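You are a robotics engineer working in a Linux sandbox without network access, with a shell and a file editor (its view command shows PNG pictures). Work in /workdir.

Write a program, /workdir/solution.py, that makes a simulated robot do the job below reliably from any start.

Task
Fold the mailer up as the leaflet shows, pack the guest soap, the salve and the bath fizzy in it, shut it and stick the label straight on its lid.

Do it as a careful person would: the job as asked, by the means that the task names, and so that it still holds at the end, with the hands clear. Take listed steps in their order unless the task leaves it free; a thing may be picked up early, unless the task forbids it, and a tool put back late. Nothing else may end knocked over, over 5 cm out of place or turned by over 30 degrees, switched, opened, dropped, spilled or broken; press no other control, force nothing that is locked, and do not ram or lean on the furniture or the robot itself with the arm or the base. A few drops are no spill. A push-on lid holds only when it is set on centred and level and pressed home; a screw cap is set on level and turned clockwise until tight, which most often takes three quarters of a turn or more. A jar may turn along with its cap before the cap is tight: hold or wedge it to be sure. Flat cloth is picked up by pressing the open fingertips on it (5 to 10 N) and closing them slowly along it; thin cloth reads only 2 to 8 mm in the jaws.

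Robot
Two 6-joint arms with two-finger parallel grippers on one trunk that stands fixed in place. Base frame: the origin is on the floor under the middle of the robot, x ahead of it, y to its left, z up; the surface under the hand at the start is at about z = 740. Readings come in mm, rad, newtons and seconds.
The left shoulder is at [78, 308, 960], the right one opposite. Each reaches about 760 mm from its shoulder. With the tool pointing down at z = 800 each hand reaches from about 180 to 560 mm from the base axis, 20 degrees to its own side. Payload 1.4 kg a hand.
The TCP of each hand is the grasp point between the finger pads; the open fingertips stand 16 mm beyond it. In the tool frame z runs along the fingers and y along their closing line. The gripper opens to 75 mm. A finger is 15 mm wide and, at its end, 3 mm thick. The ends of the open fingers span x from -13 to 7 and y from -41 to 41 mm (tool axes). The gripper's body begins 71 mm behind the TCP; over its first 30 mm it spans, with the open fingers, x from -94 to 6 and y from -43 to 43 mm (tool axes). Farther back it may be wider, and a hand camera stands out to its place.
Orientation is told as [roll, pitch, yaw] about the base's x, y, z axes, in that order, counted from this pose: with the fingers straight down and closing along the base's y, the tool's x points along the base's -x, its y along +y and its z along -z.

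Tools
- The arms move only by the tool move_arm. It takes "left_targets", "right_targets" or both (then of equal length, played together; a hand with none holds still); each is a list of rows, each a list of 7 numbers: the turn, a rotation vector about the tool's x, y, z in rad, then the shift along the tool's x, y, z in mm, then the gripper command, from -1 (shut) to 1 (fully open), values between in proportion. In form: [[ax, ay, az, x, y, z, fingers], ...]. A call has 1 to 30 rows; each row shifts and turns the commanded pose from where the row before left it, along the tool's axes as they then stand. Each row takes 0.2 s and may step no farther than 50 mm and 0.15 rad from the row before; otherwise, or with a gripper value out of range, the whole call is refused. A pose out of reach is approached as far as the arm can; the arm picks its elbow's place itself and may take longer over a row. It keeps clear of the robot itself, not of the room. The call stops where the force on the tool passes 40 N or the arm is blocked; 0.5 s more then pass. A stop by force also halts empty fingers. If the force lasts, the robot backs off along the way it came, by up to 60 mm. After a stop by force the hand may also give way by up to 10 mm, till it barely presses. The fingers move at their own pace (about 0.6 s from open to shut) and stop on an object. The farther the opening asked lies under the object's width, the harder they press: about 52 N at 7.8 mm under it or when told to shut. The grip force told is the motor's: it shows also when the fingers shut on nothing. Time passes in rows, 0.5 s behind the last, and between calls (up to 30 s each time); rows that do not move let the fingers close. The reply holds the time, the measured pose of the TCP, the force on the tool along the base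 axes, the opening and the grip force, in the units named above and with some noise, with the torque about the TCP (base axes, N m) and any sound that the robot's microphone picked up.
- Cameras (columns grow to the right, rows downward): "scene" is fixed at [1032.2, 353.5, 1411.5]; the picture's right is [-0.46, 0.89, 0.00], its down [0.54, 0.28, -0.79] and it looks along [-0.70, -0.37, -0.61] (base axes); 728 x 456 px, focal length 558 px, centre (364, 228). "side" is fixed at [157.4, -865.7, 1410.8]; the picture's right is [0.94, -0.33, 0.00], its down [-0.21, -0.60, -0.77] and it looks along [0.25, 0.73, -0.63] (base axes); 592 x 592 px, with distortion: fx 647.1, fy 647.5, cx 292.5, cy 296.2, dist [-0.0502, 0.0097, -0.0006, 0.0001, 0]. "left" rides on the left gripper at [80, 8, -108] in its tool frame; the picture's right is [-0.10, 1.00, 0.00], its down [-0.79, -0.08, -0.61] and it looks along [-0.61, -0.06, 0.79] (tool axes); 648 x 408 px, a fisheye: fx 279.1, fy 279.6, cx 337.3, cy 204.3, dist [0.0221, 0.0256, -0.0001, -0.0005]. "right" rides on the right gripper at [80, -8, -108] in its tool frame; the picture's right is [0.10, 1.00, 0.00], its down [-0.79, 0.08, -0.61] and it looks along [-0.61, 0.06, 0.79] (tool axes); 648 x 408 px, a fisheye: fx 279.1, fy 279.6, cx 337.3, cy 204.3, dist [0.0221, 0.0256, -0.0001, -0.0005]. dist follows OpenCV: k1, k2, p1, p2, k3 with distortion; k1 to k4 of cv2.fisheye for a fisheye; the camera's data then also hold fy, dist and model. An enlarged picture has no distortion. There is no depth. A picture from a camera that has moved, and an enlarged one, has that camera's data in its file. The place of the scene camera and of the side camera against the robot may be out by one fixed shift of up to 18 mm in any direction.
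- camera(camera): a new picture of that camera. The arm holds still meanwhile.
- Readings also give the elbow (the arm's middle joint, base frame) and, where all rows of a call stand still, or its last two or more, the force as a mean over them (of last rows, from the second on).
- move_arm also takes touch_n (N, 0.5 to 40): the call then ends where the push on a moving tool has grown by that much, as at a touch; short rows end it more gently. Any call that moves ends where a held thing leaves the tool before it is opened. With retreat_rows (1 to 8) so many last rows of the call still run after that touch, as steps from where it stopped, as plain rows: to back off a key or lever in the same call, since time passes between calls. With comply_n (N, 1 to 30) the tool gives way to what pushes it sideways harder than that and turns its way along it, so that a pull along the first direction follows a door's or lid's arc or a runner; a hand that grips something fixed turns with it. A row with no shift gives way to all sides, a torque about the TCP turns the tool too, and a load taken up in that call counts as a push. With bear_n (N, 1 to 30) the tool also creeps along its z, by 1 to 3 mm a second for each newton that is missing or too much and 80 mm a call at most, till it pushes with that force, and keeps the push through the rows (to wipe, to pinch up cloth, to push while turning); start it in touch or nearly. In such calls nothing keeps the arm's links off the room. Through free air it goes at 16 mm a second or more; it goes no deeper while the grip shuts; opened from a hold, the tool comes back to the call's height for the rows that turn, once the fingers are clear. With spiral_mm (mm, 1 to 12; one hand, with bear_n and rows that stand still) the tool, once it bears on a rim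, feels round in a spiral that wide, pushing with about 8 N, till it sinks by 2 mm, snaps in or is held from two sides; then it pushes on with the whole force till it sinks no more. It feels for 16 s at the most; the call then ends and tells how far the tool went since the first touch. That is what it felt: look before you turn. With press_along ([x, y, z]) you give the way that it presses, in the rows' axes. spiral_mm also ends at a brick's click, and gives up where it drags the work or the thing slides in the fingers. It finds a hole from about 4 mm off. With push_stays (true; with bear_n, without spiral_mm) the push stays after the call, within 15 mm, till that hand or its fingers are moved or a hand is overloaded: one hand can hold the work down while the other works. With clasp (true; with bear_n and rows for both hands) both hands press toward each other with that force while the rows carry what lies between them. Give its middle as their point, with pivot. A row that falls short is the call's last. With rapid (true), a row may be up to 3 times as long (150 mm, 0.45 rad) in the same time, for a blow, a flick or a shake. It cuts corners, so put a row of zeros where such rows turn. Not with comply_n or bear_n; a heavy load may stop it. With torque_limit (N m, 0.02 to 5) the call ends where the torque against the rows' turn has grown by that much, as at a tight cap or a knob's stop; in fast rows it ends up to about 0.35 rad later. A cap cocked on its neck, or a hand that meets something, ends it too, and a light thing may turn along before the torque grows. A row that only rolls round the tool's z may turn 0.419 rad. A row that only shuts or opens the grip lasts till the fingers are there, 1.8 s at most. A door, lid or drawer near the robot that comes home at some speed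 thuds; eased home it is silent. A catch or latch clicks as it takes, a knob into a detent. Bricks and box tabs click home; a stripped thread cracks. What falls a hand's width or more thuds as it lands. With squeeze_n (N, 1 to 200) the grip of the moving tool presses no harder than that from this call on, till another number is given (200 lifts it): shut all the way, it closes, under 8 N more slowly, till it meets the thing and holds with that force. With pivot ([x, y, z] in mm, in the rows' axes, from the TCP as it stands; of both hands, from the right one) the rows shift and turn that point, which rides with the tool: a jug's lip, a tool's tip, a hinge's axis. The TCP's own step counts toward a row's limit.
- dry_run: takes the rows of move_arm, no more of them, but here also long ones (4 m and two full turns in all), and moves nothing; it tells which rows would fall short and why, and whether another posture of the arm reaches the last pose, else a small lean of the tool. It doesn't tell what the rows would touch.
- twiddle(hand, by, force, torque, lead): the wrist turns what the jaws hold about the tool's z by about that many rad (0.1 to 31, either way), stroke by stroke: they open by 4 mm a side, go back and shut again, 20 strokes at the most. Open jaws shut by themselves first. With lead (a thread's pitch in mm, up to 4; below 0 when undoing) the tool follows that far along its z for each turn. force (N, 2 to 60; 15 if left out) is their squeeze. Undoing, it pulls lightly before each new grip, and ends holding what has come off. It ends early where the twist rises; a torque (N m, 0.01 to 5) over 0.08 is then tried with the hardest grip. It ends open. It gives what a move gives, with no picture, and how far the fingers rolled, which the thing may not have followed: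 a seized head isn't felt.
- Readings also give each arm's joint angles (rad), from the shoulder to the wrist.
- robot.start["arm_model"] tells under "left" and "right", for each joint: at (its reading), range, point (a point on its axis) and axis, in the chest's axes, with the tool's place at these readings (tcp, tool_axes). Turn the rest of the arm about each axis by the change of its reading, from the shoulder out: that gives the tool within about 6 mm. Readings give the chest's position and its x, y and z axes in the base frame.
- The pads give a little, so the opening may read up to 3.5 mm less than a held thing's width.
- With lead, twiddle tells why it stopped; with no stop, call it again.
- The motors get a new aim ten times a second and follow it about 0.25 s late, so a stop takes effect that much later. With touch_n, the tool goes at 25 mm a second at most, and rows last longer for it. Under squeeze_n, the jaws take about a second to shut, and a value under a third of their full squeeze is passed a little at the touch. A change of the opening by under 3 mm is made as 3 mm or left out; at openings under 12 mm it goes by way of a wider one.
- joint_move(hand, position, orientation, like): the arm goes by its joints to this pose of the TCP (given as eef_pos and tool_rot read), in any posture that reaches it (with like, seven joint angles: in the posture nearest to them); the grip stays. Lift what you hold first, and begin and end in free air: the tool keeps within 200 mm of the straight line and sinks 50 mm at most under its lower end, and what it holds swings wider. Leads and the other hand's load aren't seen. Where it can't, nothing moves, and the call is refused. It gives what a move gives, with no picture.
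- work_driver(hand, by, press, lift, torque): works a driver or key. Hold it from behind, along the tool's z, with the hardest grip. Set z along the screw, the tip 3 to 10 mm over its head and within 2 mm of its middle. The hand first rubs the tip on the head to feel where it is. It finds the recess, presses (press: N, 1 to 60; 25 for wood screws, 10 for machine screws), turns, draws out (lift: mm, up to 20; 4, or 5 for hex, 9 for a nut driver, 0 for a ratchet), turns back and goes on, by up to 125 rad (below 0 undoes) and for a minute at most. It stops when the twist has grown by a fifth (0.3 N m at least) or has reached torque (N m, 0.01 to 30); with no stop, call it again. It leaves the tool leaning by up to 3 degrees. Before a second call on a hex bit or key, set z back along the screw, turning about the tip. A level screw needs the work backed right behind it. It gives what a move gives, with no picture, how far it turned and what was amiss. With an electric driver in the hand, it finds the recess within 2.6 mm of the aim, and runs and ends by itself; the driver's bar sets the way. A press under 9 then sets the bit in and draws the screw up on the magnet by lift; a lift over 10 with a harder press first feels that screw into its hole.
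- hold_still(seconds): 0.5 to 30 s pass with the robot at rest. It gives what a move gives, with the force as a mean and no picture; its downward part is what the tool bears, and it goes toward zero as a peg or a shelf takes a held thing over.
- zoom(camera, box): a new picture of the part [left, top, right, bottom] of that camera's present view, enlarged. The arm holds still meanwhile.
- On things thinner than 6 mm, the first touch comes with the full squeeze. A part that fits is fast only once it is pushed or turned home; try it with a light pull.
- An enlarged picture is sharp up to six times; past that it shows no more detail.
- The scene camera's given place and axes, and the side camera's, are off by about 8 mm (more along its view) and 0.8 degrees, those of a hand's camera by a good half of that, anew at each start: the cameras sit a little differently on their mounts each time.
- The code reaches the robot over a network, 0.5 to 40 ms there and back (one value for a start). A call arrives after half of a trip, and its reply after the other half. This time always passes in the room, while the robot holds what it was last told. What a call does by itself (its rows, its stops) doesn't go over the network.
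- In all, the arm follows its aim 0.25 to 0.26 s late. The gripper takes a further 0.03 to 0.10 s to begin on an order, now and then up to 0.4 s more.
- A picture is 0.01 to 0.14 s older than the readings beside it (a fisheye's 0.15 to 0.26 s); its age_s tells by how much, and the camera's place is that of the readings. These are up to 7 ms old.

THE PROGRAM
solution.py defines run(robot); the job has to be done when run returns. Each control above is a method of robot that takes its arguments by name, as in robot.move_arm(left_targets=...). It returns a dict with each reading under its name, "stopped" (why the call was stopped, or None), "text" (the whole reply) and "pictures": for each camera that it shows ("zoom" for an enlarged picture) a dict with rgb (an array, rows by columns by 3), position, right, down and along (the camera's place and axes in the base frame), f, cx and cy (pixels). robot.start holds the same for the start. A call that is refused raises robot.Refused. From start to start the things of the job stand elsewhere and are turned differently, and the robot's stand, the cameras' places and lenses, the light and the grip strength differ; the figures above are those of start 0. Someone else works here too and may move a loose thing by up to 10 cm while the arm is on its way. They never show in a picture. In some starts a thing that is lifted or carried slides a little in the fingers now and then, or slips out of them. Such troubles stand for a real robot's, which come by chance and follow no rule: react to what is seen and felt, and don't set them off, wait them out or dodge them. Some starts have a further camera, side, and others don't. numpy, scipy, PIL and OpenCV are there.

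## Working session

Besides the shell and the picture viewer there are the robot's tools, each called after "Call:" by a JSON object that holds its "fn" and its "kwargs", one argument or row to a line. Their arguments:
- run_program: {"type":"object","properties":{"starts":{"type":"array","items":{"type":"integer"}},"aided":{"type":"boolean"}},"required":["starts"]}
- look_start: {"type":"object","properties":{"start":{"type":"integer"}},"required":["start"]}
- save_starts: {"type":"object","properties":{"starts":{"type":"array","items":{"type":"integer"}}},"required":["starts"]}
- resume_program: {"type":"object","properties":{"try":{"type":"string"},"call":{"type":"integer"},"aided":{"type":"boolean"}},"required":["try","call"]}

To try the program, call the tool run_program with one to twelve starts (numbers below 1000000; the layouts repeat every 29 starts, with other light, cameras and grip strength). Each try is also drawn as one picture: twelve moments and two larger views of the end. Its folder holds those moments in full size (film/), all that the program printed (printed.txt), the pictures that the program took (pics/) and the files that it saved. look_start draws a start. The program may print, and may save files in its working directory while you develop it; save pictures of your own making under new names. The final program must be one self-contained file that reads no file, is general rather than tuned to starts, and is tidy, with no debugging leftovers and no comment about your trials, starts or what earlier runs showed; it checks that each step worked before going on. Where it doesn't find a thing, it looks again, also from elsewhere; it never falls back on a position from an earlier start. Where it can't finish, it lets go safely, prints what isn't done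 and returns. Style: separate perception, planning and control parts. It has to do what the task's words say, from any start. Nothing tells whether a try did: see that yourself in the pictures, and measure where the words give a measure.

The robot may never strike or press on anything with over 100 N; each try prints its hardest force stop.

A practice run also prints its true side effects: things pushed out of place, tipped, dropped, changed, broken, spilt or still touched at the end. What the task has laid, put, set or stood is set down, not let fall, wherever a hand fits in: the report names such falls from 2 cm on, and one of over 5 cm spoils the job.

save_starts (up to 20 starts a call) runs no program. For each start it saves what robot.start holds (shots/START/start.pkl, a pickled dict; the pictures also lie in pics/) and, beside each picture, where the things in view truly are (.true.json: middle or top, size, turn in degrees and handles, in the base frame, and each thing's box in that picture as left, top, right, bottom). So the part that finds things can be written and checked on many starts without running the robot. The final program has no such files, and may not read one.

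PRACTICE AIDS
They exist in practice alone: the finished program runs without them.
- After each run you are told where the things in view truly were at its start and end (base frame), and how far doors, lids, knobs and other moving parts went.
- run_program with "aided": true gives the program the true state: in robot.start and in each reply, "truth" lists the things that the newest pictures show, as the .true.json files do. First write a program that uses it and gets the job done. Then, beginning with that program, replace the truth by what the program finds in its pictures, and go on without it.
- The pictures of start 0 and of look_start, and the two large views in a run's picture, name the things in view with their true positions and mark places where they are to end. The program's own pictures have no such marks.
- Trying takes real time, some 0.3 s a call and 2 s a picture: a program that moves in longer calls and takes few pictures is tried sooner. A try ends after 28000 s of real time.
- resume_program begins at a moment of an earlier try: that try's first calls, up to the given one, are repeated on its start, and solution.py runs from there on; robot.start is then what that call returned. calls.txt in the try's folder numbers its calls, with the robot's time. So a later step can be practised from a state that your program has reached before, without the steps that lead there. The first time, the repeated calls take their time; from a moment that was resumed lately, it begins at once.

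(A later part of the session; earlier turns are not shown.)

View /workdir/tmp/m.png

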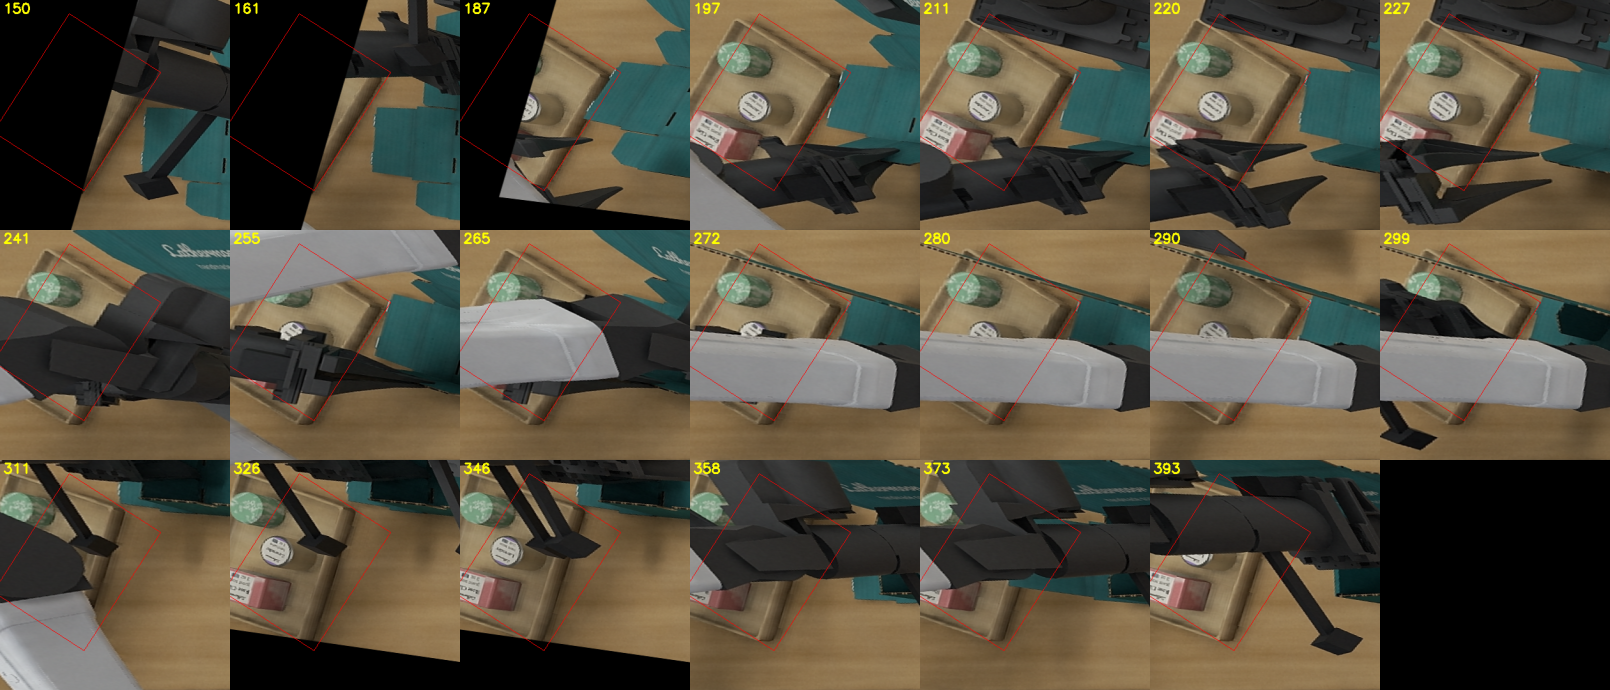

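```bash
cd /workdir && ./py tmp/c2.py 117_start178 100 380 scene; cat src/40_plan.py; grep -n "def climb" -A22 src/00_head.py
```

```text
# ======================================================================================
# Planning
# ======================================================================================

OVERFOLD = 142.0    # card that is held this far over springs back to nearly square
HELD_BACK_WALL = 86.5   # any lower and its ears are too high for the side walls, higher and its flaps are in their way
TUCKED_LID = 60.0   # a lid that is this far down has its tuck behind the front wall
SETTING_TIME = 5.0  # s for which a crease is held bent
DRAG_EXCESS = 1.15  # fingertips creep on the card that they drag
THRUST = 12.0       # N against a cut edge, so that friction can lift it
ELBOW_ROOM = 25.0   # what an arm keeps free around it on its way
FORK = 40.0         # opening of a hand that has one finger under a panel and one over it


def sprung_back(degrees):
    """Where a crease comes to rest after it was held at this angle."""
    return 0.61 * degrees - 3.5


def grip(position, heading=-90.0, lean=(0.0, 0.0)):
    """A fingertip pose.

    With the fingers straight down, `heading` is the direction (degrees from X) in which the
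    camera stands out; the hand is then leant over its tips by `lean` degrees towards X and Y.
    """
    upright = np.array([[cosd(heading), sind(heading), 0], [sind(heading), -cosd(heading), 0],
                        [0, 0, -1]]).T
    return pose(position, rotation(np.radians([-lean[1], lean[0], 0])) @ upright)


def rest_pose(hand):
    return grip((290, -SIDE[hand] * 310, TABLE_Z + 220), 180)


def survey_poses(hand, blank):
    """Varied poses from which a hand's camera sees most of the flat blank."""
    side = SIDE[hand]
    x, y, _ = apply(blank, (0, 30, 0))
    frame = on_table(np.clip(x, 320, 420), y, -90)
    wishes = [(0, 30, 150, 0, (0, 0)), (60, 20, 105, 0, (40, 0)), (90, -10, 105, 60, (35, -10)),
              (0, -10, 115, 110, (10, 10)), (-40, 10, 105, 50, (-15, 0)), (0, 40, 110, 10, (0, -25)),
              (90, 30, 105, -50, (15, -10)), (60, 0, 110, -30, (20, 20)), (-30, 10, 105, 20, (30, 10))]
    poses = []
    for aside, ahead, up, turn, lean in wishes:
        for back in range(0, 200, 20):
            wish = frame @ grip((side * (aside + back), ahead - 0.6 * back, up), -90 + side * turn,
                                (side * lean[0], lean[1]))
            if joint_margin(hand, wish) > 0.2:
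                poses.append(wish)
                break
    return poses


def facing_pose(room, frame, obstacles):
    """A pose from which the left hand's camera looks at the upper face of something in the other hand."""
    def option(bearing, elevation, distance):
        aside = np.array([cosd(bearing), sind(bearing)])
        camera = frame[:3, 3] + distance * np.r_[cosd(elevation) * aside, sind(elevation)]
        tip = grip(camera, bearing, (79 - elevation) * aside) @ pose(-CAMERA_FROM_TIP)
        return min(room.space("left", tip, obstacles), 28) - bearing / 5 + elevation / 5 - distance / 20, tip

    return max(itertools.starmap(option, itertools.product(range(50, 121, 10), (45, 52, 60), (195, 215, 235))),
               key=lambda choice: choice[0])[1]


def viewing_pose(room, hand, point, obstacles, height=150):
    """A pose, about this far over the table, from which a hand's camera looks down on a point."""
    def merit(choice):
        back, turn, pitch = choice
        tip = tip_for(*choice)
        off_axis = np.degrees(np.arccos(unit(apply(inverse(tip), point) - CAMERA_FROM_TIP) @ (-0.3, 0, 0.95)))
        return 3 * min(room.space(hand, tip, obstacles), 25) - back / 10 - abs(turn) / 10 - max(off_axis - 8, 0)

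    def tip_for(back, turn, pitch):
        heading = homeward + turn
        direction = np.array([cosd(heading), sind(heading)])
        return grip((*point[:2] + back * direction, TABLE_Z + height), heading, pitch * direction)

    homeward = np.degrees(np.arctan2(*(SHOULDER * (1, SIDE[hand], 1) - point)[1::-1]))
    return tip_for(*max(itertools.product(range(-40, 241, 40), (0, -45, 45, -90, 90), range(-20, 31, 10)), key=merit))
```

View /workdir/tmp/m.png

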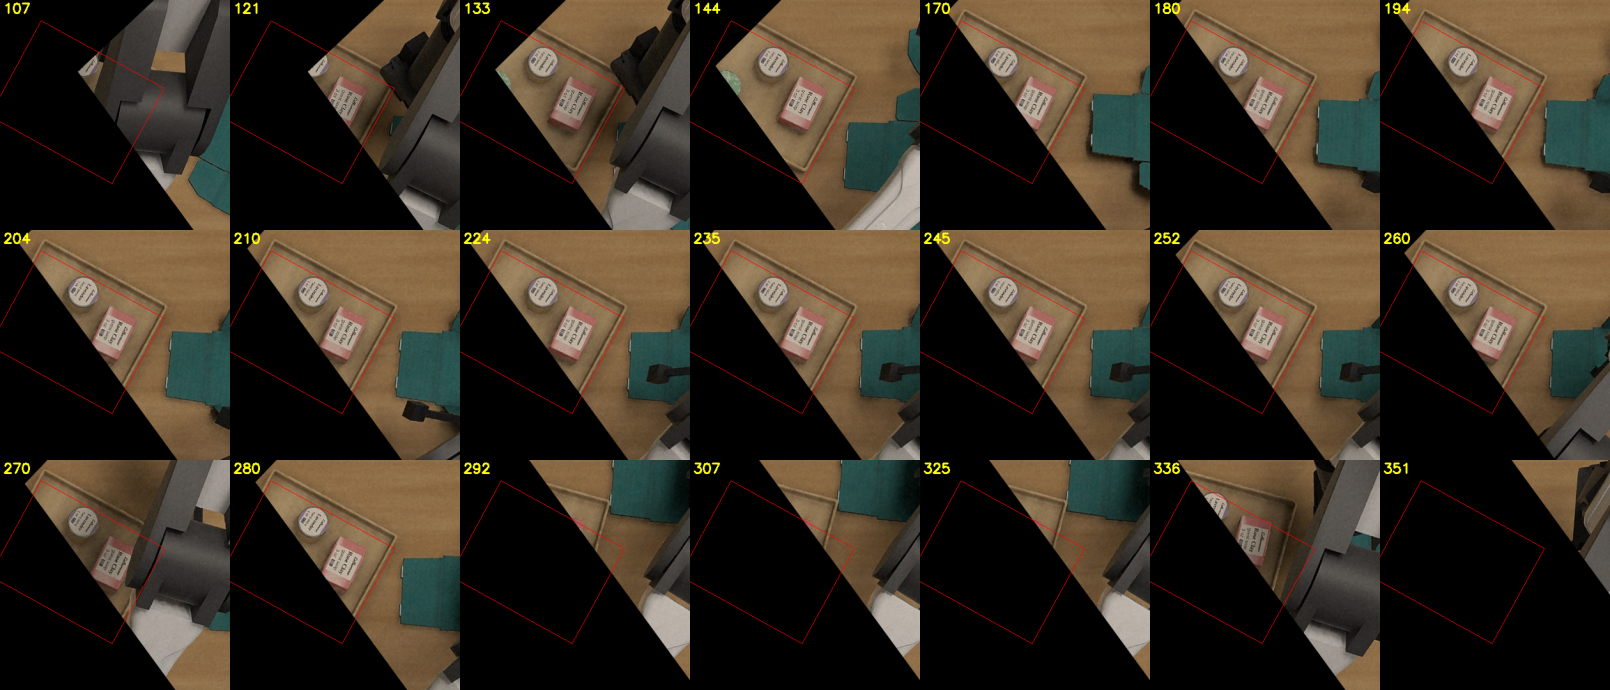

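```bash
cd /workdir && cat src/00_head.py src/50_control.py; grep -n "def climb" -A16 src/*.py | cut -d- -f3-
```

```text
"""Fold a gift mailer, pack it, shut it and label it.

Lengths are in mm.  A pose is a 4 x 4 matrix.  A hand's pose is that of its fingertips, with the
tool's axes.  The box frame lies on the table under the middle of the mailer's bottom, with X to
the right and Y towards the lid.
"""
import contextlib
import copy
import functools
import itertools
import re

import cv2
import numpy as np
from scipy import ndimage
from scipy.optimize import least_squares, minimize
from scipy.spatial import cKDTree
from scipy.spatial.distance import cdist

TABLE_Z = 740.0
HANDS = ("left", "right")
SIDE = {"left": -1, "right": 1}
OTHER = {"left": "right", "right": "left"}
RIGHTWARD, FORWARD, DOWN = np.diag([1.0, -1.0, -1.0])


class Failure(Exception):
    """A step that could not be done."""


class Blocked(Failure):
    """A move that the robot has stopped."""


def attempts(trouble, count=3):
    """The tries for a step; it has failed unless the loop over them is left early."""
    yield from range(count)
    raise Failure(trouble)


def require(condition, trouble):
    if not condition:
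        raise Failure(trouble)


# ======================================================================================
# Geometry
# ======================================================================================

def unit(v):
    v = np.asarray(v, float)
    return v / (np.linalg.norm(v, axis=-1, keepdims=True) + 1e-12)


def sind(degrees):
    return np.sin(np.radians(degrees))


def cosd(degrees):
    return np.cos(np.radians(degrees))


def rotation(vector):
    return cv2.Rodrigues(np.asarray(vector, float))[0]


def rotation_vector(matrix):
    axis = np.array([matrix[2, 1] - matrix[1, 2], matrix[0, 2] - matrix[2, 0],
                     matrix[1, 0] - matrix[0, 1]]) / 2
    sine = np.linalg.norm(axis)
    return axis * np.arctan2(sine, (np.trace(matrix) - 1) / 2) / max(sine, 1e-12)


def pose(position=(0, 0, 0), axes=None):
    result = np.eye(4)
    result[:3, 3] = position
    if axes is not None:
        result[:3, :3] = axes
    return result


def inverse(frame):
    return pose(-frame[:3, :3].T @ frame[:3, 3], frame[:3, :3].T)


def apply(frame, points):
    return np.asarray(points, float) @ frame[:3, :3].T + frame[:3, 3]


def on_table(x, y, yaw):
    """The frame that lies on the table at x, y, turned by yaw degrees."""
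    return pose((x, y, TABLE_Z), rotation((0, 0, np.radians(yaw))))


def place_of(frame):
    """x, y and yaw of a frame that lies on the table."""
    return np.array([frame[0, 3], frame[1, 3], np.degrees(np.arctan2(frame[1, 0], frame[0, 0]))])


def turn_about(point, axis, degrees):
    axes = rotation(unit(axis) * np.radians(degrees))
    return pose(point - axes @ np.asarray(point, float), axes)


def blend(first, second, share):
    turn = rotation_vector(first[:3, :3].T @ second[:3, :3])
    return pose(first[:3, 3] + share * (second[:3, 3] - first[:3, 3]),
                first[:3, :3] @ rotation(share * turn))


def separation(first, second):
    """Distance (mm) and angle (rad) between two poses."""
    return (np.linalg.norm(first[:3, 3] - second[:3, 3]),
            np.linalg.norm(rotation_vector(first[:3, :3].T @ second[:3, :3])))


def arc(x, y, radius, start, end, count=5):
    return [(x + radius * cosd(a), y + radius * sind(a)) for a in np.linspace(start, end, count)]


# ======================================================================================
# Control
# ======================================================================================

def read_tip(reply, hand):
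    """A hand's fingertip pose as its motors tell it."""
    roll, pitch, yaw = reply[f"{hand}_tool_rot"]
    axes = (rotation((0, 0, yaw)) @ rotation((0, pitch, 0)) @ rotation((roll, 0, 0))
            @ np.diag([-1.0, 1.0, -1.0]))
    return pose(reply[f"{hand}_eef_pos"], axes) @ pose(TIP_FROM_TCP)


class Rig:
    """Moves the hands to true poses and takes pictures whose cameras stand at true poses."""

    ROW_SECONDS, ROWS_PER_CALL = 0.2, 30

    def __init__(self, robot):
        self.robot = robot
        self.readings = {k: v for k, v in robot.start.items() if k != "pictures"}
        self.lenses = {name: View(picture) for name, picture in robot.start["pictures"].items()}
        self.fixed = {name: np.eye(4) for name in self.lenses if name not in HANDS}
        self.gains = {name: white_balance(view) for name, view in self.lenses.items()}
        self.clicked = False
        self.unsure = set()
        self.command = {hand: self.read(hand) for hand in HANDS}
        self.opening = {hand: FULL_GAP for hand in HANDS}
        self.models = {hand: ArmModel(hand, inverse(self.read(hand)) @ self.lenses[hand].pose)
                       for hand in HANDS}

    def read(self, hand):
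        return read_tip(self.readings, hand)

    def tip(self, hand):
        return self.models[hand].true_pose(self.read(hand))

    def aim(self, hand):
        return self.models[hand].true_pose(self.command[hand])

    def gap(self, hand):
        return self.readings[f"{hand}_finger_gap"]

    def force(self, hand):
        return np.array(self.readings[f"{hand}_contact_force"])

    def note(self, reply):
        self.readings.update({k: v for k, v in reply.items() if k != "pictures"})
        self.clicked |= bool(re.search("^heard.*click", reply["text"], re.MULTILINE))
        return reply["stopped"]

    def camera_pose(self, camera):
        if camera in HANDS:
            return self.models[camera].camera_on(self.tip(camera))
        return self.fixed[camera] @ self.lenses[camera].pose

    def look(self, camera, points=None):
        """A new picture; with points, an enlarged one that just holds them."""
        lens = self.lenses[camera]
        told = self.read(camera) @ self.models[camera].mount if camera in HANDS else lens.pose
        true = self.camera_pose(camera)
        if points is None:
            view = View(self.robot.camera(camera=camera)["pictures"][camera])
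        else:
            pixels = lens.pixels(apply(lens.pose @ inverse(true), points))
            low = np.clip(pixels.min(0), 0, lens.size - 24)
            high = np.clip(pixels.max(0), low + 24, lens.size)
            box = [int(v) for v in (*low, *high)]
            view = View(self.robot.zoom(camera=camera, box=box)["pictures"]["zoom"])
        view.pose = true @ inverse(told) @ view.pose
        view.rgb = (view.rgb * self.gains[camera]).astype(np.float32)
        return view

    def wait(self, seconds=0.5):
        self.note(self.robot.hold_still(seconds=seconds))

    def aim_anew(self, hand):
        """Rows are relative, and a stop leaves it unknown to what; so the aim is then given outright."""
        axes = self.command[hand][:3, :3] @ np.diag([-1.0, 1.0, -1.0])
        angles = np.r_[np.arctan2(axes[2, 1], axes[2, 2]), -np.arcsin(axes[2, 0]), np.arctan2(axes[1, 0], axes[0, 0])]
        with contextlib.suppress(self.robot.Refused):
            if not self.note(self.robot.joint_move(hand=hand, position=apply(self.command[hand], -TIP_FROM_TCP).tolist(),
                                                   orientation=angles.tolist(), like=self.readings[f"{hand}_joint angles"])):
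                self.unsure.remove(hand)

    def move(self, paths, speed=150.0, **options):
        """Play a list of (true pose, opening) for one hand or both."""
        aims = subdivide({hand: [(self.aim(hand), self.opening[hand])] + path for hand, path in paths.items()},
                         speed * self.ROW_SECONDS, 0.13)
        aims = {hand: [(within_reach(hand, self.models[hand].read_pose(tip)), opening) for tip, opening in rows]
                for hand, rows in aims.items()}
        for _ in range(10):
            aims = subdivide({hand: [(self.command[hand], self.opening[hand])] + rows for hand, rows in aims.items()},
                             46, 0.145)
            done = self.play({hand: rows[:self.ROWS_PER_CALL] for hand, rows in aims.items()}, **options)
            aims = {hand: rows[done:] for hand, rows in aims.items()}
            if not any(aims.values()):
                return
        raise Blocked("an arm can't get to its pose")

    def play(self, aims, **options):
        """One call of move_arm through these (read pose, opening) rows; returns how many it got through."""
        targets = {}
        for hand in sorted(self.unsure):
            self.aim_anew(hand)
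        for hand, rows in aims.items():
            tcps = [tip @ pose(-TIP_FROM_TCP) for tip, _ in [(self.command[hand], None)] + rows]
            steps = [inverse(a) @ b for a, b in zip(tcps, tcps[1:])]
            targets[f"{hand}_targets"] = [
                [*rotation_vector(step[:3, :3]).tolist(), *step[:3, 3].tolist(),
                 float(np.clip(2 * opening / FULL_GAP - 1, -1, 1))]
                for step, (_, opening) in zip(steps, rows)]
        try:
            stopped = self.note(self.robot.move_arm(**targets, **options))
        except self.robot.Refused as refusal:
            raise Blocked(f"a move was refused ({refusal})") from None
        cut_short = [int(row) for row in re.findall(r"\brow (\d+)", self.readings["text"])]
        done = max(cut_short, default=len(rows))
        for hand, rows in aims.items():
            self.command[hand], self.opening[hand] = rows[done - 1]
        for hand in HANDS:
            short = f"{hand} hand out of reach" in self.readings["text"]
            if short and separation(self.command[hand], self.read(hand))[0] > 20:
                stopped = stopped or "out of reach"
            if short or stopped and (hand in aims or f"{hand} hand" in stopped):
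                self.unsure.add(hand)
                self.command[hand] = self.read(hand)
        if stopped and "left the tool" not in stopped:
            raise Blocked(f"an arm was held up ({stopped})")
        return done


def subdivide(paths, *longest):
    """Rows that lead along paths of (pose, opening) in step, none longer than these mm and rad."""
    rows = {hand: [] for hand in paths}
    for index in range(1, max(map(len, paths.values()))):
        legs = {hand: (path + index * path[-1:])[index - 1:index + 1] for hand, path in paths.items()}
        spans = np.array([separation(start[0], end[0]) for start, end in legs.values()])
        count = max(1, int(np.ceil((spans / longest).max())))
        for hand, ((start, was), (end, opening)) in legs.items():
            rows[hand] += [(blend(start, end, share), was + share * (opening - was))
                           for share in np.arange(1, count + 1) / count]
    return rows


src/32_things.py:36:def climb(merit, start, steps, halvings=4):
    """The top of a function, found by steps along each axis that get ever shorter."""
    best, top = np.array(start, float), merit(np.array(start, float))
    for scale in 0.5 ** np.arange(halvings + 1):
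        origin = None
        while origin is not best:
            origin = best
            for step in [*np.diag(steps), *-np.diag(steps), None]:
                trial = 2 * best - origin if step is None else best + scale * step
                value = merit(trial)
                if value > top:
                    best, top = trial, value
    return best


def moved(frame, x, y, turn, rise=0.0, tilt=0.0):
    return frame @ pose((x, y, rise), rotation(np.radians([tilt, 0, turn])))
```

```bash
cd /workdir
cat > tmp/e.py <<'E'
from rep import *
s=open('src/32_things.py').read(); a=s.index('def climb'); b=s.index('def ',s.index('def moved')+5); blk=s[a:b]
open('src/32_things.py','w').write(s[:a]+s[b:])
climb,moved=blk[:blk.index('def moved')],blk[blk.index('def moved'):]
rep('src/00_head.py','def turn_about(',moved+'def turn_about(')
open('src/00_head.py','a').write(climb)
rep('src/48_places.py','def step_towards(','''def plan_carry(room, hand, hold, angles, box, goal):
    """The place by which a mailer that is held like this gets to a goal without brushing anything."""
    def merit(via):
        places = [on_table(*place) for end in ends for place in np.linspace(via, end, 5)[:-1]]
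        spaces = np.array([(1.5 * room.clearance(apply(place, points)).min(), room.margin(hand, place @ hold))
                           for place in places])
        return -np.sum(np.maximum((26, 18) - spaces, 0) ** 2) / 4 - np.linalg.norm((via - ends.mean(0)) * (1, 1, 4))

    ends, points = np.array([place_of(box), place_of(goal)]), mailer_points(angles)
    return on_table(*climb(merit, ends.mean(0), (12, 12, 3), 2))


def step_towards(''')
rep('src/55_worker.py','''            self.go(hand, [lifted])
            self.box = goal
            self.go(hand, [lifted, held])
''','''            via = plan_carry(self.room, hand, for_hand(hand, [lifted])[0].pose, self.angles, self.box, goal)
            for place in (self.box, via, goal):
                self.box = place
                self.go(hand, [lifted])
            self.go(hand, [held])
''')
E
PYTHONPATH=. python tmp/e.py; python build.py exp/all.py; cat > tmp/c3.py <<'E'
from vw import *
import re
W={"front": 87, "back": 87} | {f"{hand} {wall} ear": 90 for hand in HANDS for wall in ("front", "back")}
S1=W|{f'right {p}':90 for p in('outer','top','inner')}; S2=S1|{f'left {p}':90 for p in('outer','top','inner')}
H={'walls':('right',holding_flap(47,30,8),{'back':40,'right flap':30}),'first ear':('left',holding_front(100),{'front':88,'back':52}),'ears':('left',holding_front(100),{'front':88,'back':52,'right front ear':83}),'right side':('left',holding_ears(),W),'left side':('right',holding_side(),S1),'packing':('right',holding_side(),S2),'lid':('right',holding_side(),S2)}
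done=set()
for d in sorted(glob.glob('runs/1[01]*/ck_raise_walls.pkl'))[::-1]:
    s=d.split('/')[1]; l=int(s[9:])%29
    if l in done: continue
    done.add(l); job=ck(d); room=job.room; out=[]
    room.__dict__.setdefault('misread',{h:np.zeros(3) for h in HANDS})
    for st,a,b in re.findall(r'plan_place ([a-z ]+) (\S+) \(.*?\) -> (\S+)',open(f'runs/{s}/log.txt',errors='ignore').read()):
        if st=='flat': continue
        a,b=[np.array(x.split(','),float) for x in(a,b)]; hand,hold,ang=H[st]; P=mailer_points(ang); hp=for_hand(hand,[hold])[0].pose; t=time.time()
        v=place_of(plan_carry(room,hand,hp,ang,on_table(*a),on_table(*b))); t=time.time()-t
        c=lambda *w:min(room.clearance(apply(on_table(*p),P)).min() for x,y in zip(w,w[1:]) for p in np.linspace(x,y,12))
        m=lambda *w:min(room.margin(hand,on_table(*p)@hp) for x,y in zip(w,w[1:]) for p in np.linspace(x,y,6))
        if c(a,b)<12: out.append(f'{st} {c(a,a):.0f}/{c(a,b):.0f}/{c(b,b):.0f}>{c(a,v,b):.0f} m{m(a,v,b):.0f} {(v-(a+b)/2).round().astype(int)}')
    if out: print(s,l,*out,sep=' | ')
E
./py tmp/c3.py
```

```text
Traceback (most recent call last):
  File "/workdir/tmp/c3.py", line 1, in <module>
    from vw import *
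  File "/workdir/vw.py", line 2, in <module>
    from lib import *
  File "/workdir/lib.py", line 104, in <module>
    DISC = arc(0, 0, 24, 0, 345, 24)
           ^^^
NameError: name 'arc' is not defined
```

```bash
cd /workdir && cp tmp/src_117/00_head.py tmp/src_117/32_things.py src/ && cat > tmp/e.py <<'E'
from rep import *
s=open('src/32_things.py').read(); a=s.index('def climb'); m=s.index('def moved'); b=s.index('DISC = ')
open('src/32_things.py','w').write(s[:a]+s[b:])
rep('src/00_head.py','def turn_about(',s[m:b]+'def turn_about(')
open('src/00_head.py','a').write(s[a:m])
E
PYTHONPATH=. python tmp/e.py; python build.py exp/all.py; ./py tmp/c3.py
```

```text
116_start82 | 24 | walls 46/2/19>14 m38 [ -6 -12   0] | right side 30/-2/14>14 m32 [-15  -9   5] | left side 14/-0/35>14 m45 [-15  -9   4]
116_start80 | 22 | right side 15/10/10>10 m28 [-6 -9  2]
116_start114 | 27 | walls 16/10/16>16 m30 [ 0 -9  0] | first ear 9/9/17>9 m65 [  3 -15  -1]
116_start113 | 26 | walls 30/-13/22>12 m29 [-12 -33   1]
112_start131 | 15 | walls 48/3/17>16 m30 [ -6 -18  -2] | ears 10/-14/6>6 m68 [-36 -39   7] | right side 1/1/16>1 m18 [-15  -6   7] | ears 16/10/10>10 m74 [-9  0  2] | right side 3/3/18>3 m19 [-15  -3   5] | left side 18/1/37>16 m51 [-6 -9  2]
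112_start126 | 10 | walls 24/10/10>9 m-1 [60  0 14] | ears 7/7/16>7 m61 [12 -6  2] | right side 15/6/20>14 m52 [  0 -15   1] | ears 16/4/16>14 m64 [  6 -18   2] | right side 10/9/20>10 m56 [ 0 -9  0]
111_start149 | 4 | walls 9/9/17>9 m32 [ -9 -15   1]
111_start147 | 2 | walls 16/8/15>12 m29 [-12 -18   2] | ears 12/10/10>10 m74 [ -9 -18   2] | ears 8/8/10>8 m74 [-15 -21   2] | lid 101/9/9>9 m24 [0 0 0] | lid 19/9/9>9 m57 [ -9 -18   0]
111_start145 | 0 | walls 44/11/11>11 m32 [0 0 0] | walls -1/-14/17>-1 m29 [-48 -30   9] | ears 15/-6/13>13 m74 [-15 -27   4] | right side 11/-2/26>11 m42 [-18 -12   4] | ears 25/-5/13>13 m74 [-15 -18   3] | right side 4/-5/26>4 m27 [-30  -3   7] | ears 25/-2/13>13 m74 [-12 -18   3] | right side 8/-5/27>8 m35 [-24  -9   5]
111_start135 | 19 | ears 11/-5/14>11 m74 [-12 -30   0] | ears 3/3/14>3 m74 [-24 -12   4] | right side 11/11/17>11 m29 [-6 -3  2]
110_start133 | 17 | ears 7/7/27>7 m64 [ 12 -12  -2]
110_start130 | 14 | ears 12/12/17>12 m74 [-6 -9  1]
```

```bash
cd /workdir && cat > tmp/e.py <<'E'
from rep import *
cut('src/48_places.py','def plan_carry(','def step_towards(','''def plan_carry(room, hand, hold, angles, box, goal):
    """The place by which a mailer that is held like this gets to a goal without brushing anything."""
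    def spaces(place):
        return 1.5 * room.clearance(apply(place, points)).min(), room.margin(hand, place @ hold)

    def merit(via):
        way = np.array([spaces(on_table(*place)) for end in ends for place in np.linspace(via, end, 5)[:-1]])
        return -np.sum(np.maximum(wanted - way, 0) ** 2) / 4 - np.linalg.norm((via - ends.mean(0)) * (1, 1, 4))

    ends, points = np.array([place_of(box), place_of(goal)]), mailer_points(angles)
    wanted = 26, min(18, spaces(box)[1], spaces(goal)[1])
    return on_table(*climb(merit, ends.mean(0), (12, 12, 3), 2))


''')
E
PYTHONPATH=. python tmp/e.py; grep -n "def step_towards" src/48_places.py; python build.py exp/all.py; ./py tmp/c3.py | grep "| 10 |"; cat src/47_pack.py src/46_goods.py tmp/p4.py
```

```text
77:def step_towards(room, box, goal):
112_start126 | 10 | walls 24/10/10>10 m-5 [57  0  4] | ears 7/7/16>7 m61 [12 -6  2] | right side 15/6/20>14 m52 [  0 -15   1] | ears 16/4/16>14 m64 [  6 -18   2] | right side 10/9/20>10 m56 [ 0 -9  0]
LABEL_SPOT = pose((21, 1, 60))


def holding_label(tilt, slant, heading):
    """Fingers round the near end of a label that lies at the origin; they bend that end up by `tilt`."""
    spot = np.array([slant / 4, -33, 0])
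    flat = Waypoint(spot, heading, (0, -90))
    return flat.but(pose=turn_about((0, -22, 0), RIGHTWARD, -tilt) @ turn_about(spot, -DOWN, slant) @ flat.pose)


def hanging_label(hold):
    """The frame of the held label, which droops a little, in that of the fingertips."""
    return moved(inverse(holding_label(6, *hold[1:]).pose), 0, 0, 0, -6.5, -14)


def label_balls(hold):
    """Balls round the held label's free end, in the frame of the fingertips."""
    return [(*apply(hanging_label(hold), (x, 40, 0)), 10) for x in (-25, 0, 25)]


def label_aim(slip):
    """Where to aim a label that has slid in the fingers; a slip within the measuring error counts less."""
    change = place_of(slip)
    return moved(LABEL_SPOT, *change * np.clip((change / (14, 14, 7)) ** 2, (0.3, 0.6, 0), 1))


def plan_label(room, label, box):
    """The room (mm) that the right arm has, and its holds on the label at the feeder and on the lid."""
    def room_to_take(hold):
        return min(room.margin("right", label @ step.pose) for step in take_label(hold)[:4])

    def room_to_lay(hold):
        stroke = placed(LABEL_SPOT, leave_label(lay_label(hold)[-1]))[1:]
        over_lid = box_distance(finger_edges(stroke[0].pose, stroke[0].opening), 0, (98, 57, 60)).min()
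        return min(14 + 3 * over_lid, *(room.margin("right", box @ step.pose) for step in stroke))

    def best_hold(room_to, turn):
        return max((min(22, room_to((tilt, *turn))) - tilt / 4, (tilt, *turn)) for tilt in range(24, 55, 6))

    options = [(best_hold(room_to_take, turn), best_hold(room_to_lay, turn))
               for turn in itertools.product(range(-40, 41, 10), (0, 180))]
    (first, take), (second, lay) = max(options, key=lambda holds: holds[0][0] + holds[1][0] - abs(holds[0][1][1]) / 20)
    return min(first + take[0] / 4, second + lay[0] / 4), take, lay


def take_label(hold):
    """One finger goes well under the label's free end, and the hand rises clear of the feeder before it shuts."""
    pinch, opening = holding_label(*hold).but((0, 4, 2)), 27 / cosd(hold[0])
    around = pinch.but((0, opening / 2 * sind(hold[0]) - 34, 0) - pinch.pose[:3, 3] * (0, 1, 1), opening=opening)
    return [around.but((0, -35, 4)), around, around.but((0, 0, 7)), pinch.but(opening=22), pinch, pinch,
            pinch.but((0, 0, 25)), pinch.but((0, -5, 75))]


def lay_label(hold):
    """The hanging label's far end meets the lid first, and the rest is rolled down from there."""
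    pinch = holding_label(*hold)
    origin = pinch.but(-pinch.pose[:3, 3] * (0, 1, 1))
    stroke = [origin.but((-1, 47 - 77.5 * cosd(slope), 77.5 * sind(slope))) for slope in np.linspace(hold[0] + 16, 9, 6)]
    return [stroke[0].but((0, 0, 25)), *stroke]


def leave_label(pinch):
    apart = pinch.but(opening=12)
    return [apart, apart, apart.but((0, -32, 0))]


def dab(y):
    """The left hand's fingertips press the label down at one spot."""
    touch = Waypoint(apply(LABEL_SPOT, (0, y, 0)) * (-1, 1, 1), -10, (44, 16)).against(DOWN)
    return [touch.but((0, 0, 10)), touch.but(force=10 * DOWN), touch.but(force=10 * DOWN), touch.but((0, 0, 10))]


def nudge():
    """A push on the end of the front wall turns the shut box a little."""
    touch = Waypoint((85, -62, 30), 0, (10, -20))
    return [touch.but(shift) for shift in ((0, -20, 60), (0, -15, 0), (0, 25, 0), (0, -10, 0), (0, -20, 60))]


BERTHS = ((0, (33, 33)), (54, (0, 20)), (-53, (16, 28)))   # x in the box, and the pitches that fit there
SOAP_SKEWS = list(itertools.product((0, -10, 10, -20, 20), (0, -12, 12)))   # how far a hold may be turned and rolled
FINGER_OUTLINE = np.array([(0, -6, 6, 2.5), (29, -34, 6, 7.5), (57, -61, 6, 19), (70, -94, 6, 24)])
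FINGER_EDGES = np.array([(x, y, -up) for a, b in zip(FINGER_OUTLINE, FINGER_OUTLINE[1:])
                         for up, rear, front, thickness in np.linspace(a, b, 5) for x in (rear, front) for y in (0, thickness)])


def finger_edges(tip, opening):
    """Points along the edges of both fingers."""
    return apply(tip, np.vstack([(FINGER_EDGES + (0, opening / 2, 0)) * (1, side, 1) for side in (-1, 1)]))


def distance_from_good(points, name, frame):
    local = apply(inverse(frame), points)
    if name != "guest soap":
        local = np.c_[np.hypot(*local[:, :2].T), np.zeros(len(local)), local[:, 2]]
    return box_distance(local, 0, GOODS[name]).min()


def holding_good(foot, heading, pitch):
    """The fingertip pose for a good that stands at `foot`; the hand leans to its camera's side."""
    return grip(np.add(foot, (0, 0, 15)), heading, pitch * np.array([cosd(heading), sind(heading)])) @ pose((2, 0, 7))


def plan_pick(room, hand, name, goods, pitches, obstacles):
    """The fingertip pose of the best hold on a good, and the nearest pitch within `pitches`."""
    def option(heading, pitch, skew):
        roll = turn_about((0, 0, 12), (cosd(heading + skew[0]), sind(heading + skew[0]), 0), skew[1])
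        tip, allowed = goods[name] @ roll @ holding_good((0, 0, 0), heading + skew[0], pitch), np.clip(pitch, *pitches)
        space = min(room.margin(hand, tip), room.margin(hand, pose((0, 0, 70)) @ tip)) / 2
        if space < -5:
            return -np.inf, tip, allowed
        space = min(space, room.space(hand, tip, obstacles, 70), room.from_rim(apply(tip, [(0, 40, 0), (0, -40, 0)])),
                    *(distance_from_good(finger_edges(tip, 70), *good) for good in goods.items()))
        awkward = np.abs([pitch - allowed, pitch, *skew]) @ (0.25, 0.01, 0.5, 1.5)
        return min(space, 4 * space - 12) - awkward, tip, allowed

    headings, skews = ((0, 180), SOAP_SKEWS) if name == "guest soap" else (range(0, 360, 15), [(0, 0)])
    merit, *hold = max(itertools.starmap(option, itertools.product(headings, range(-10, 51, 5), skews)),
                       key=lambda choice: choice[0])
    require(merit > -70, f"the {name} is out of reach")
    return hold


def reachable_pitches(room, hand, box, x, pitches):
    """That part of a berth's range of pitches which leaves the arm most room."""
    choices = np.linspace(*pitches, 7)
    space = np.array([min(20, *(room.margin(hand, box @ step.pose) for step in
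                                for_hand(hand, [setting_down(x, pitch).but((0, 0, up)) for up in (0, 80)])))
                      for pitch in choices])
    return choices[space > space.max() - 2][[0, -1]]


def setting_down(x, pitch, lid=0.0):
    """The soap goes in the middle and a tin at either side, tipped so that the wrist clears the lid."""
    if x == 0:
        return Waypoint((0, 0, 0), 0).but(pose=holding_good((0, 4, CARD), -90, pitch))
    tilt = np.interp(lid, (0, 12), (12, 19))
    foot = np.array([x, 8, CARD + GOOD_WIDTH / 2 * sind(tilt)])
    return Waypoint((0, 0, 0), 0).but(pose=turn_about(foot, RIGHTWARD, tilt) @ holding_good(foot, 0, pitch))


from vw import *
import os
for d in sorted(glob.glob('runs/'+sys.argv[1]+'_start*')):
    last={}
    with open(d+'/views.pkl','rb') as f:
        while True:
            try: x=pickle.load(f)
            except EOFError: break
            if x['tag']=='check_label':
                for t in x['truth']: last[t['name']]=t
    if 'label' in last:
        m,l=last['mailer'],last['label']
        log=open(d+'/log.txt').read().split('===== stick_label')[1]
        print(d[5:],place_of(inverse(on_table(*m['centre'][:2],m['yaw']))@on_table(*l['centre'][:2],l['yaw'])).round(1),[x.strip()[16:] for x in log.split('\n') if 'fit loose' in x])
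```

```bash
cd /workdir && for r in 109 110 112 113 116; do ./py tmp/p4.py $r; done > tmp/labels.txt; cat > tmp/c4.py <<'E'
import re,numpy as np
np.set_printoptions(suppress=True,precision=2,linewidth=150)
R=[]
for l in open('tmp/labels.txt'):
    t=np.array(l.split('[')[1].split(']')[0].split(),float); f=re.findall(r"'([^']*)'",l)
    if 'None' in f[-2:] or len(f)<2: continue
    R.append([int(l[:3]),*t,*np.array(f[-2].split(','),float),*np.array(f[-1].split(','),float)])
R=np.array(R); print(len(R)); print('mean',R.mean(0)); print('std',R.std(0))
print('116',R[R[:,0]==116].mean(0),R[R[:,0]==116].std(0))
fit=R[:,4:7]; ch=-fit; aim=ch*np.clip((ch/(14,14,7))**2,(0.3,0.6,0),1)
raw=R[:,1:4]-aim
for i in range(3):
    A=np.c_[np.ones(len(R)),R[:,4:8]]; c=np.linalg.lstsq(A,raw[:,i],rcond=None)[0]; print(i,'raw std',raw[:,i].std().round(2),c,(raw[:,i]-A@c).std().round(2))
print(np.sort(R[:,2])); print('check err',(R[:,8:11]+(21,1,0)-R[:,1:4]).mean(0),(R[:,8:11]-R[:,1:4]).std(0))
E
python tmp/c4.py; grep -n '"label' -A12 shots/0/pics/000_scene.true.json | tr -d ' \n' | sed 's/[0-9]*[-:]\([]"[]\)/\1/g' | cut -c1-600; python - <<'E'
import json,glob
print({t['name']:{k:v for k,v in t.items() if k not in('name','box')} for f in glob.glob('/workdir/shots/0/pics/*.true.json') for t in json.load(open(f))['things'] if 'top' in t or 'lid' in t['name'] and 'wing' not in t['name']})
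E
```

```text
48
mean [112.12  21.13   1.49   0.67   1.19  -0.25  -2.86   0.    -0.32   2.07   0.25   0.  ]
std [2.64 2.54 3.23 1.05 4.96 6.03 5.78 0.   3.9  4.2  6.03 0.  ]
116 [116.    21.43   1.12   0.25   3.48  -2.88  -1.77   0.     0.41   1.35   0.78   0.  ] [0.   2.77 3.1  0.6  3.99 3.74 0.59 0.   2.51 3.58 0.58 0.  ]
0 raw std 4.22 [22.01  0.32 -0.13  0.33  0.  ] 2.08
1 raw std 6.69 [ 0.51 -0.01  0.74 -0.47  0.  ] 2.5
2 raw std 5.89 [ 2.48 -0.07 -0.01  1.03  0.  ] 1.24
[-3.3 -2.6 -2.3 -2.  -2.  -1.9 -1.8 -1.7 -1.6 -1.5 -1.4 -1.3 -1.1 -0.6 -0.4 -0.3 -0.   0.1  0.2  0.3  0.5  0.6  0.7  0.7  1.   1.3  1.4  1.7  1.9
  1.9  2.3  2.5  2.9  3.2  3.2  3.3  3.3  3.4  3.6  3.7  4.   4.2  5.2  6.1  6.3  6.4  6.7 14.7]
check err [-0.45  1.58 -0.42] [2.71 1.77 6.01]
1:{"time_s":0.0,"things"[{"name""mailer","centre"[312.0,-195.0,741.0],"size"[196.0,113.0,3.0],"yaw":-70.0,"tilt":0,"foot_top_z"[740.0,743.0],"box"[222,199,333,243]},{"name""guestsoap","centre"[507.0,251.0,757.0],"size"[70.0,48.0,24.0],"yaw":5.0,"tilt":0,"foot_top_z"[745.0,769.0],"box"[438,345,483,400]},{"name""mailerinside","top"[316.0,-193.0,743.0],"size"[152.0,86.0],"yaw":-70.0},{"name""salve","centre"[477.0,180.0,756.0],"size"[48.0,48.0,22.0],"yaw":-3.0,"tilt":0,"foot_top_z"[745.0,767.0],"box"[407,323,439,357]},{"name""bathfizzy","centre"[545.0,135.0,756.0],"size"[48.0,48.0,22.0],"yaw":-178
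{'mailer inside': {'top': [316.0, -193.0, 743.0], 'size': [152.0, 86.0], 'yaw': -70.0}}
```

```bash
cd /workdir && cat > tmp/e.py <<'E'
from rep import *
rep('src/60_job.py','''    def raise_walls(self):
        hold = self.start_back_wall()''','''    def walls_stand(self):
        return min(self.angles["front"], self.angles["back"]) > 42

    def raise_walls(self):
        if self.walls_stand() and self.angles["right flap"] < 18:
            return
        hold = self.start_back_wall()''','''require(min(self.angles["front"], self.angles["back"]) > 42, "the''','''require(self.walls_stand(), "the''')
E
PYTHONPATH=. python tmp/e.py; python build.py exp/all.py
```

```text
(no output)
```

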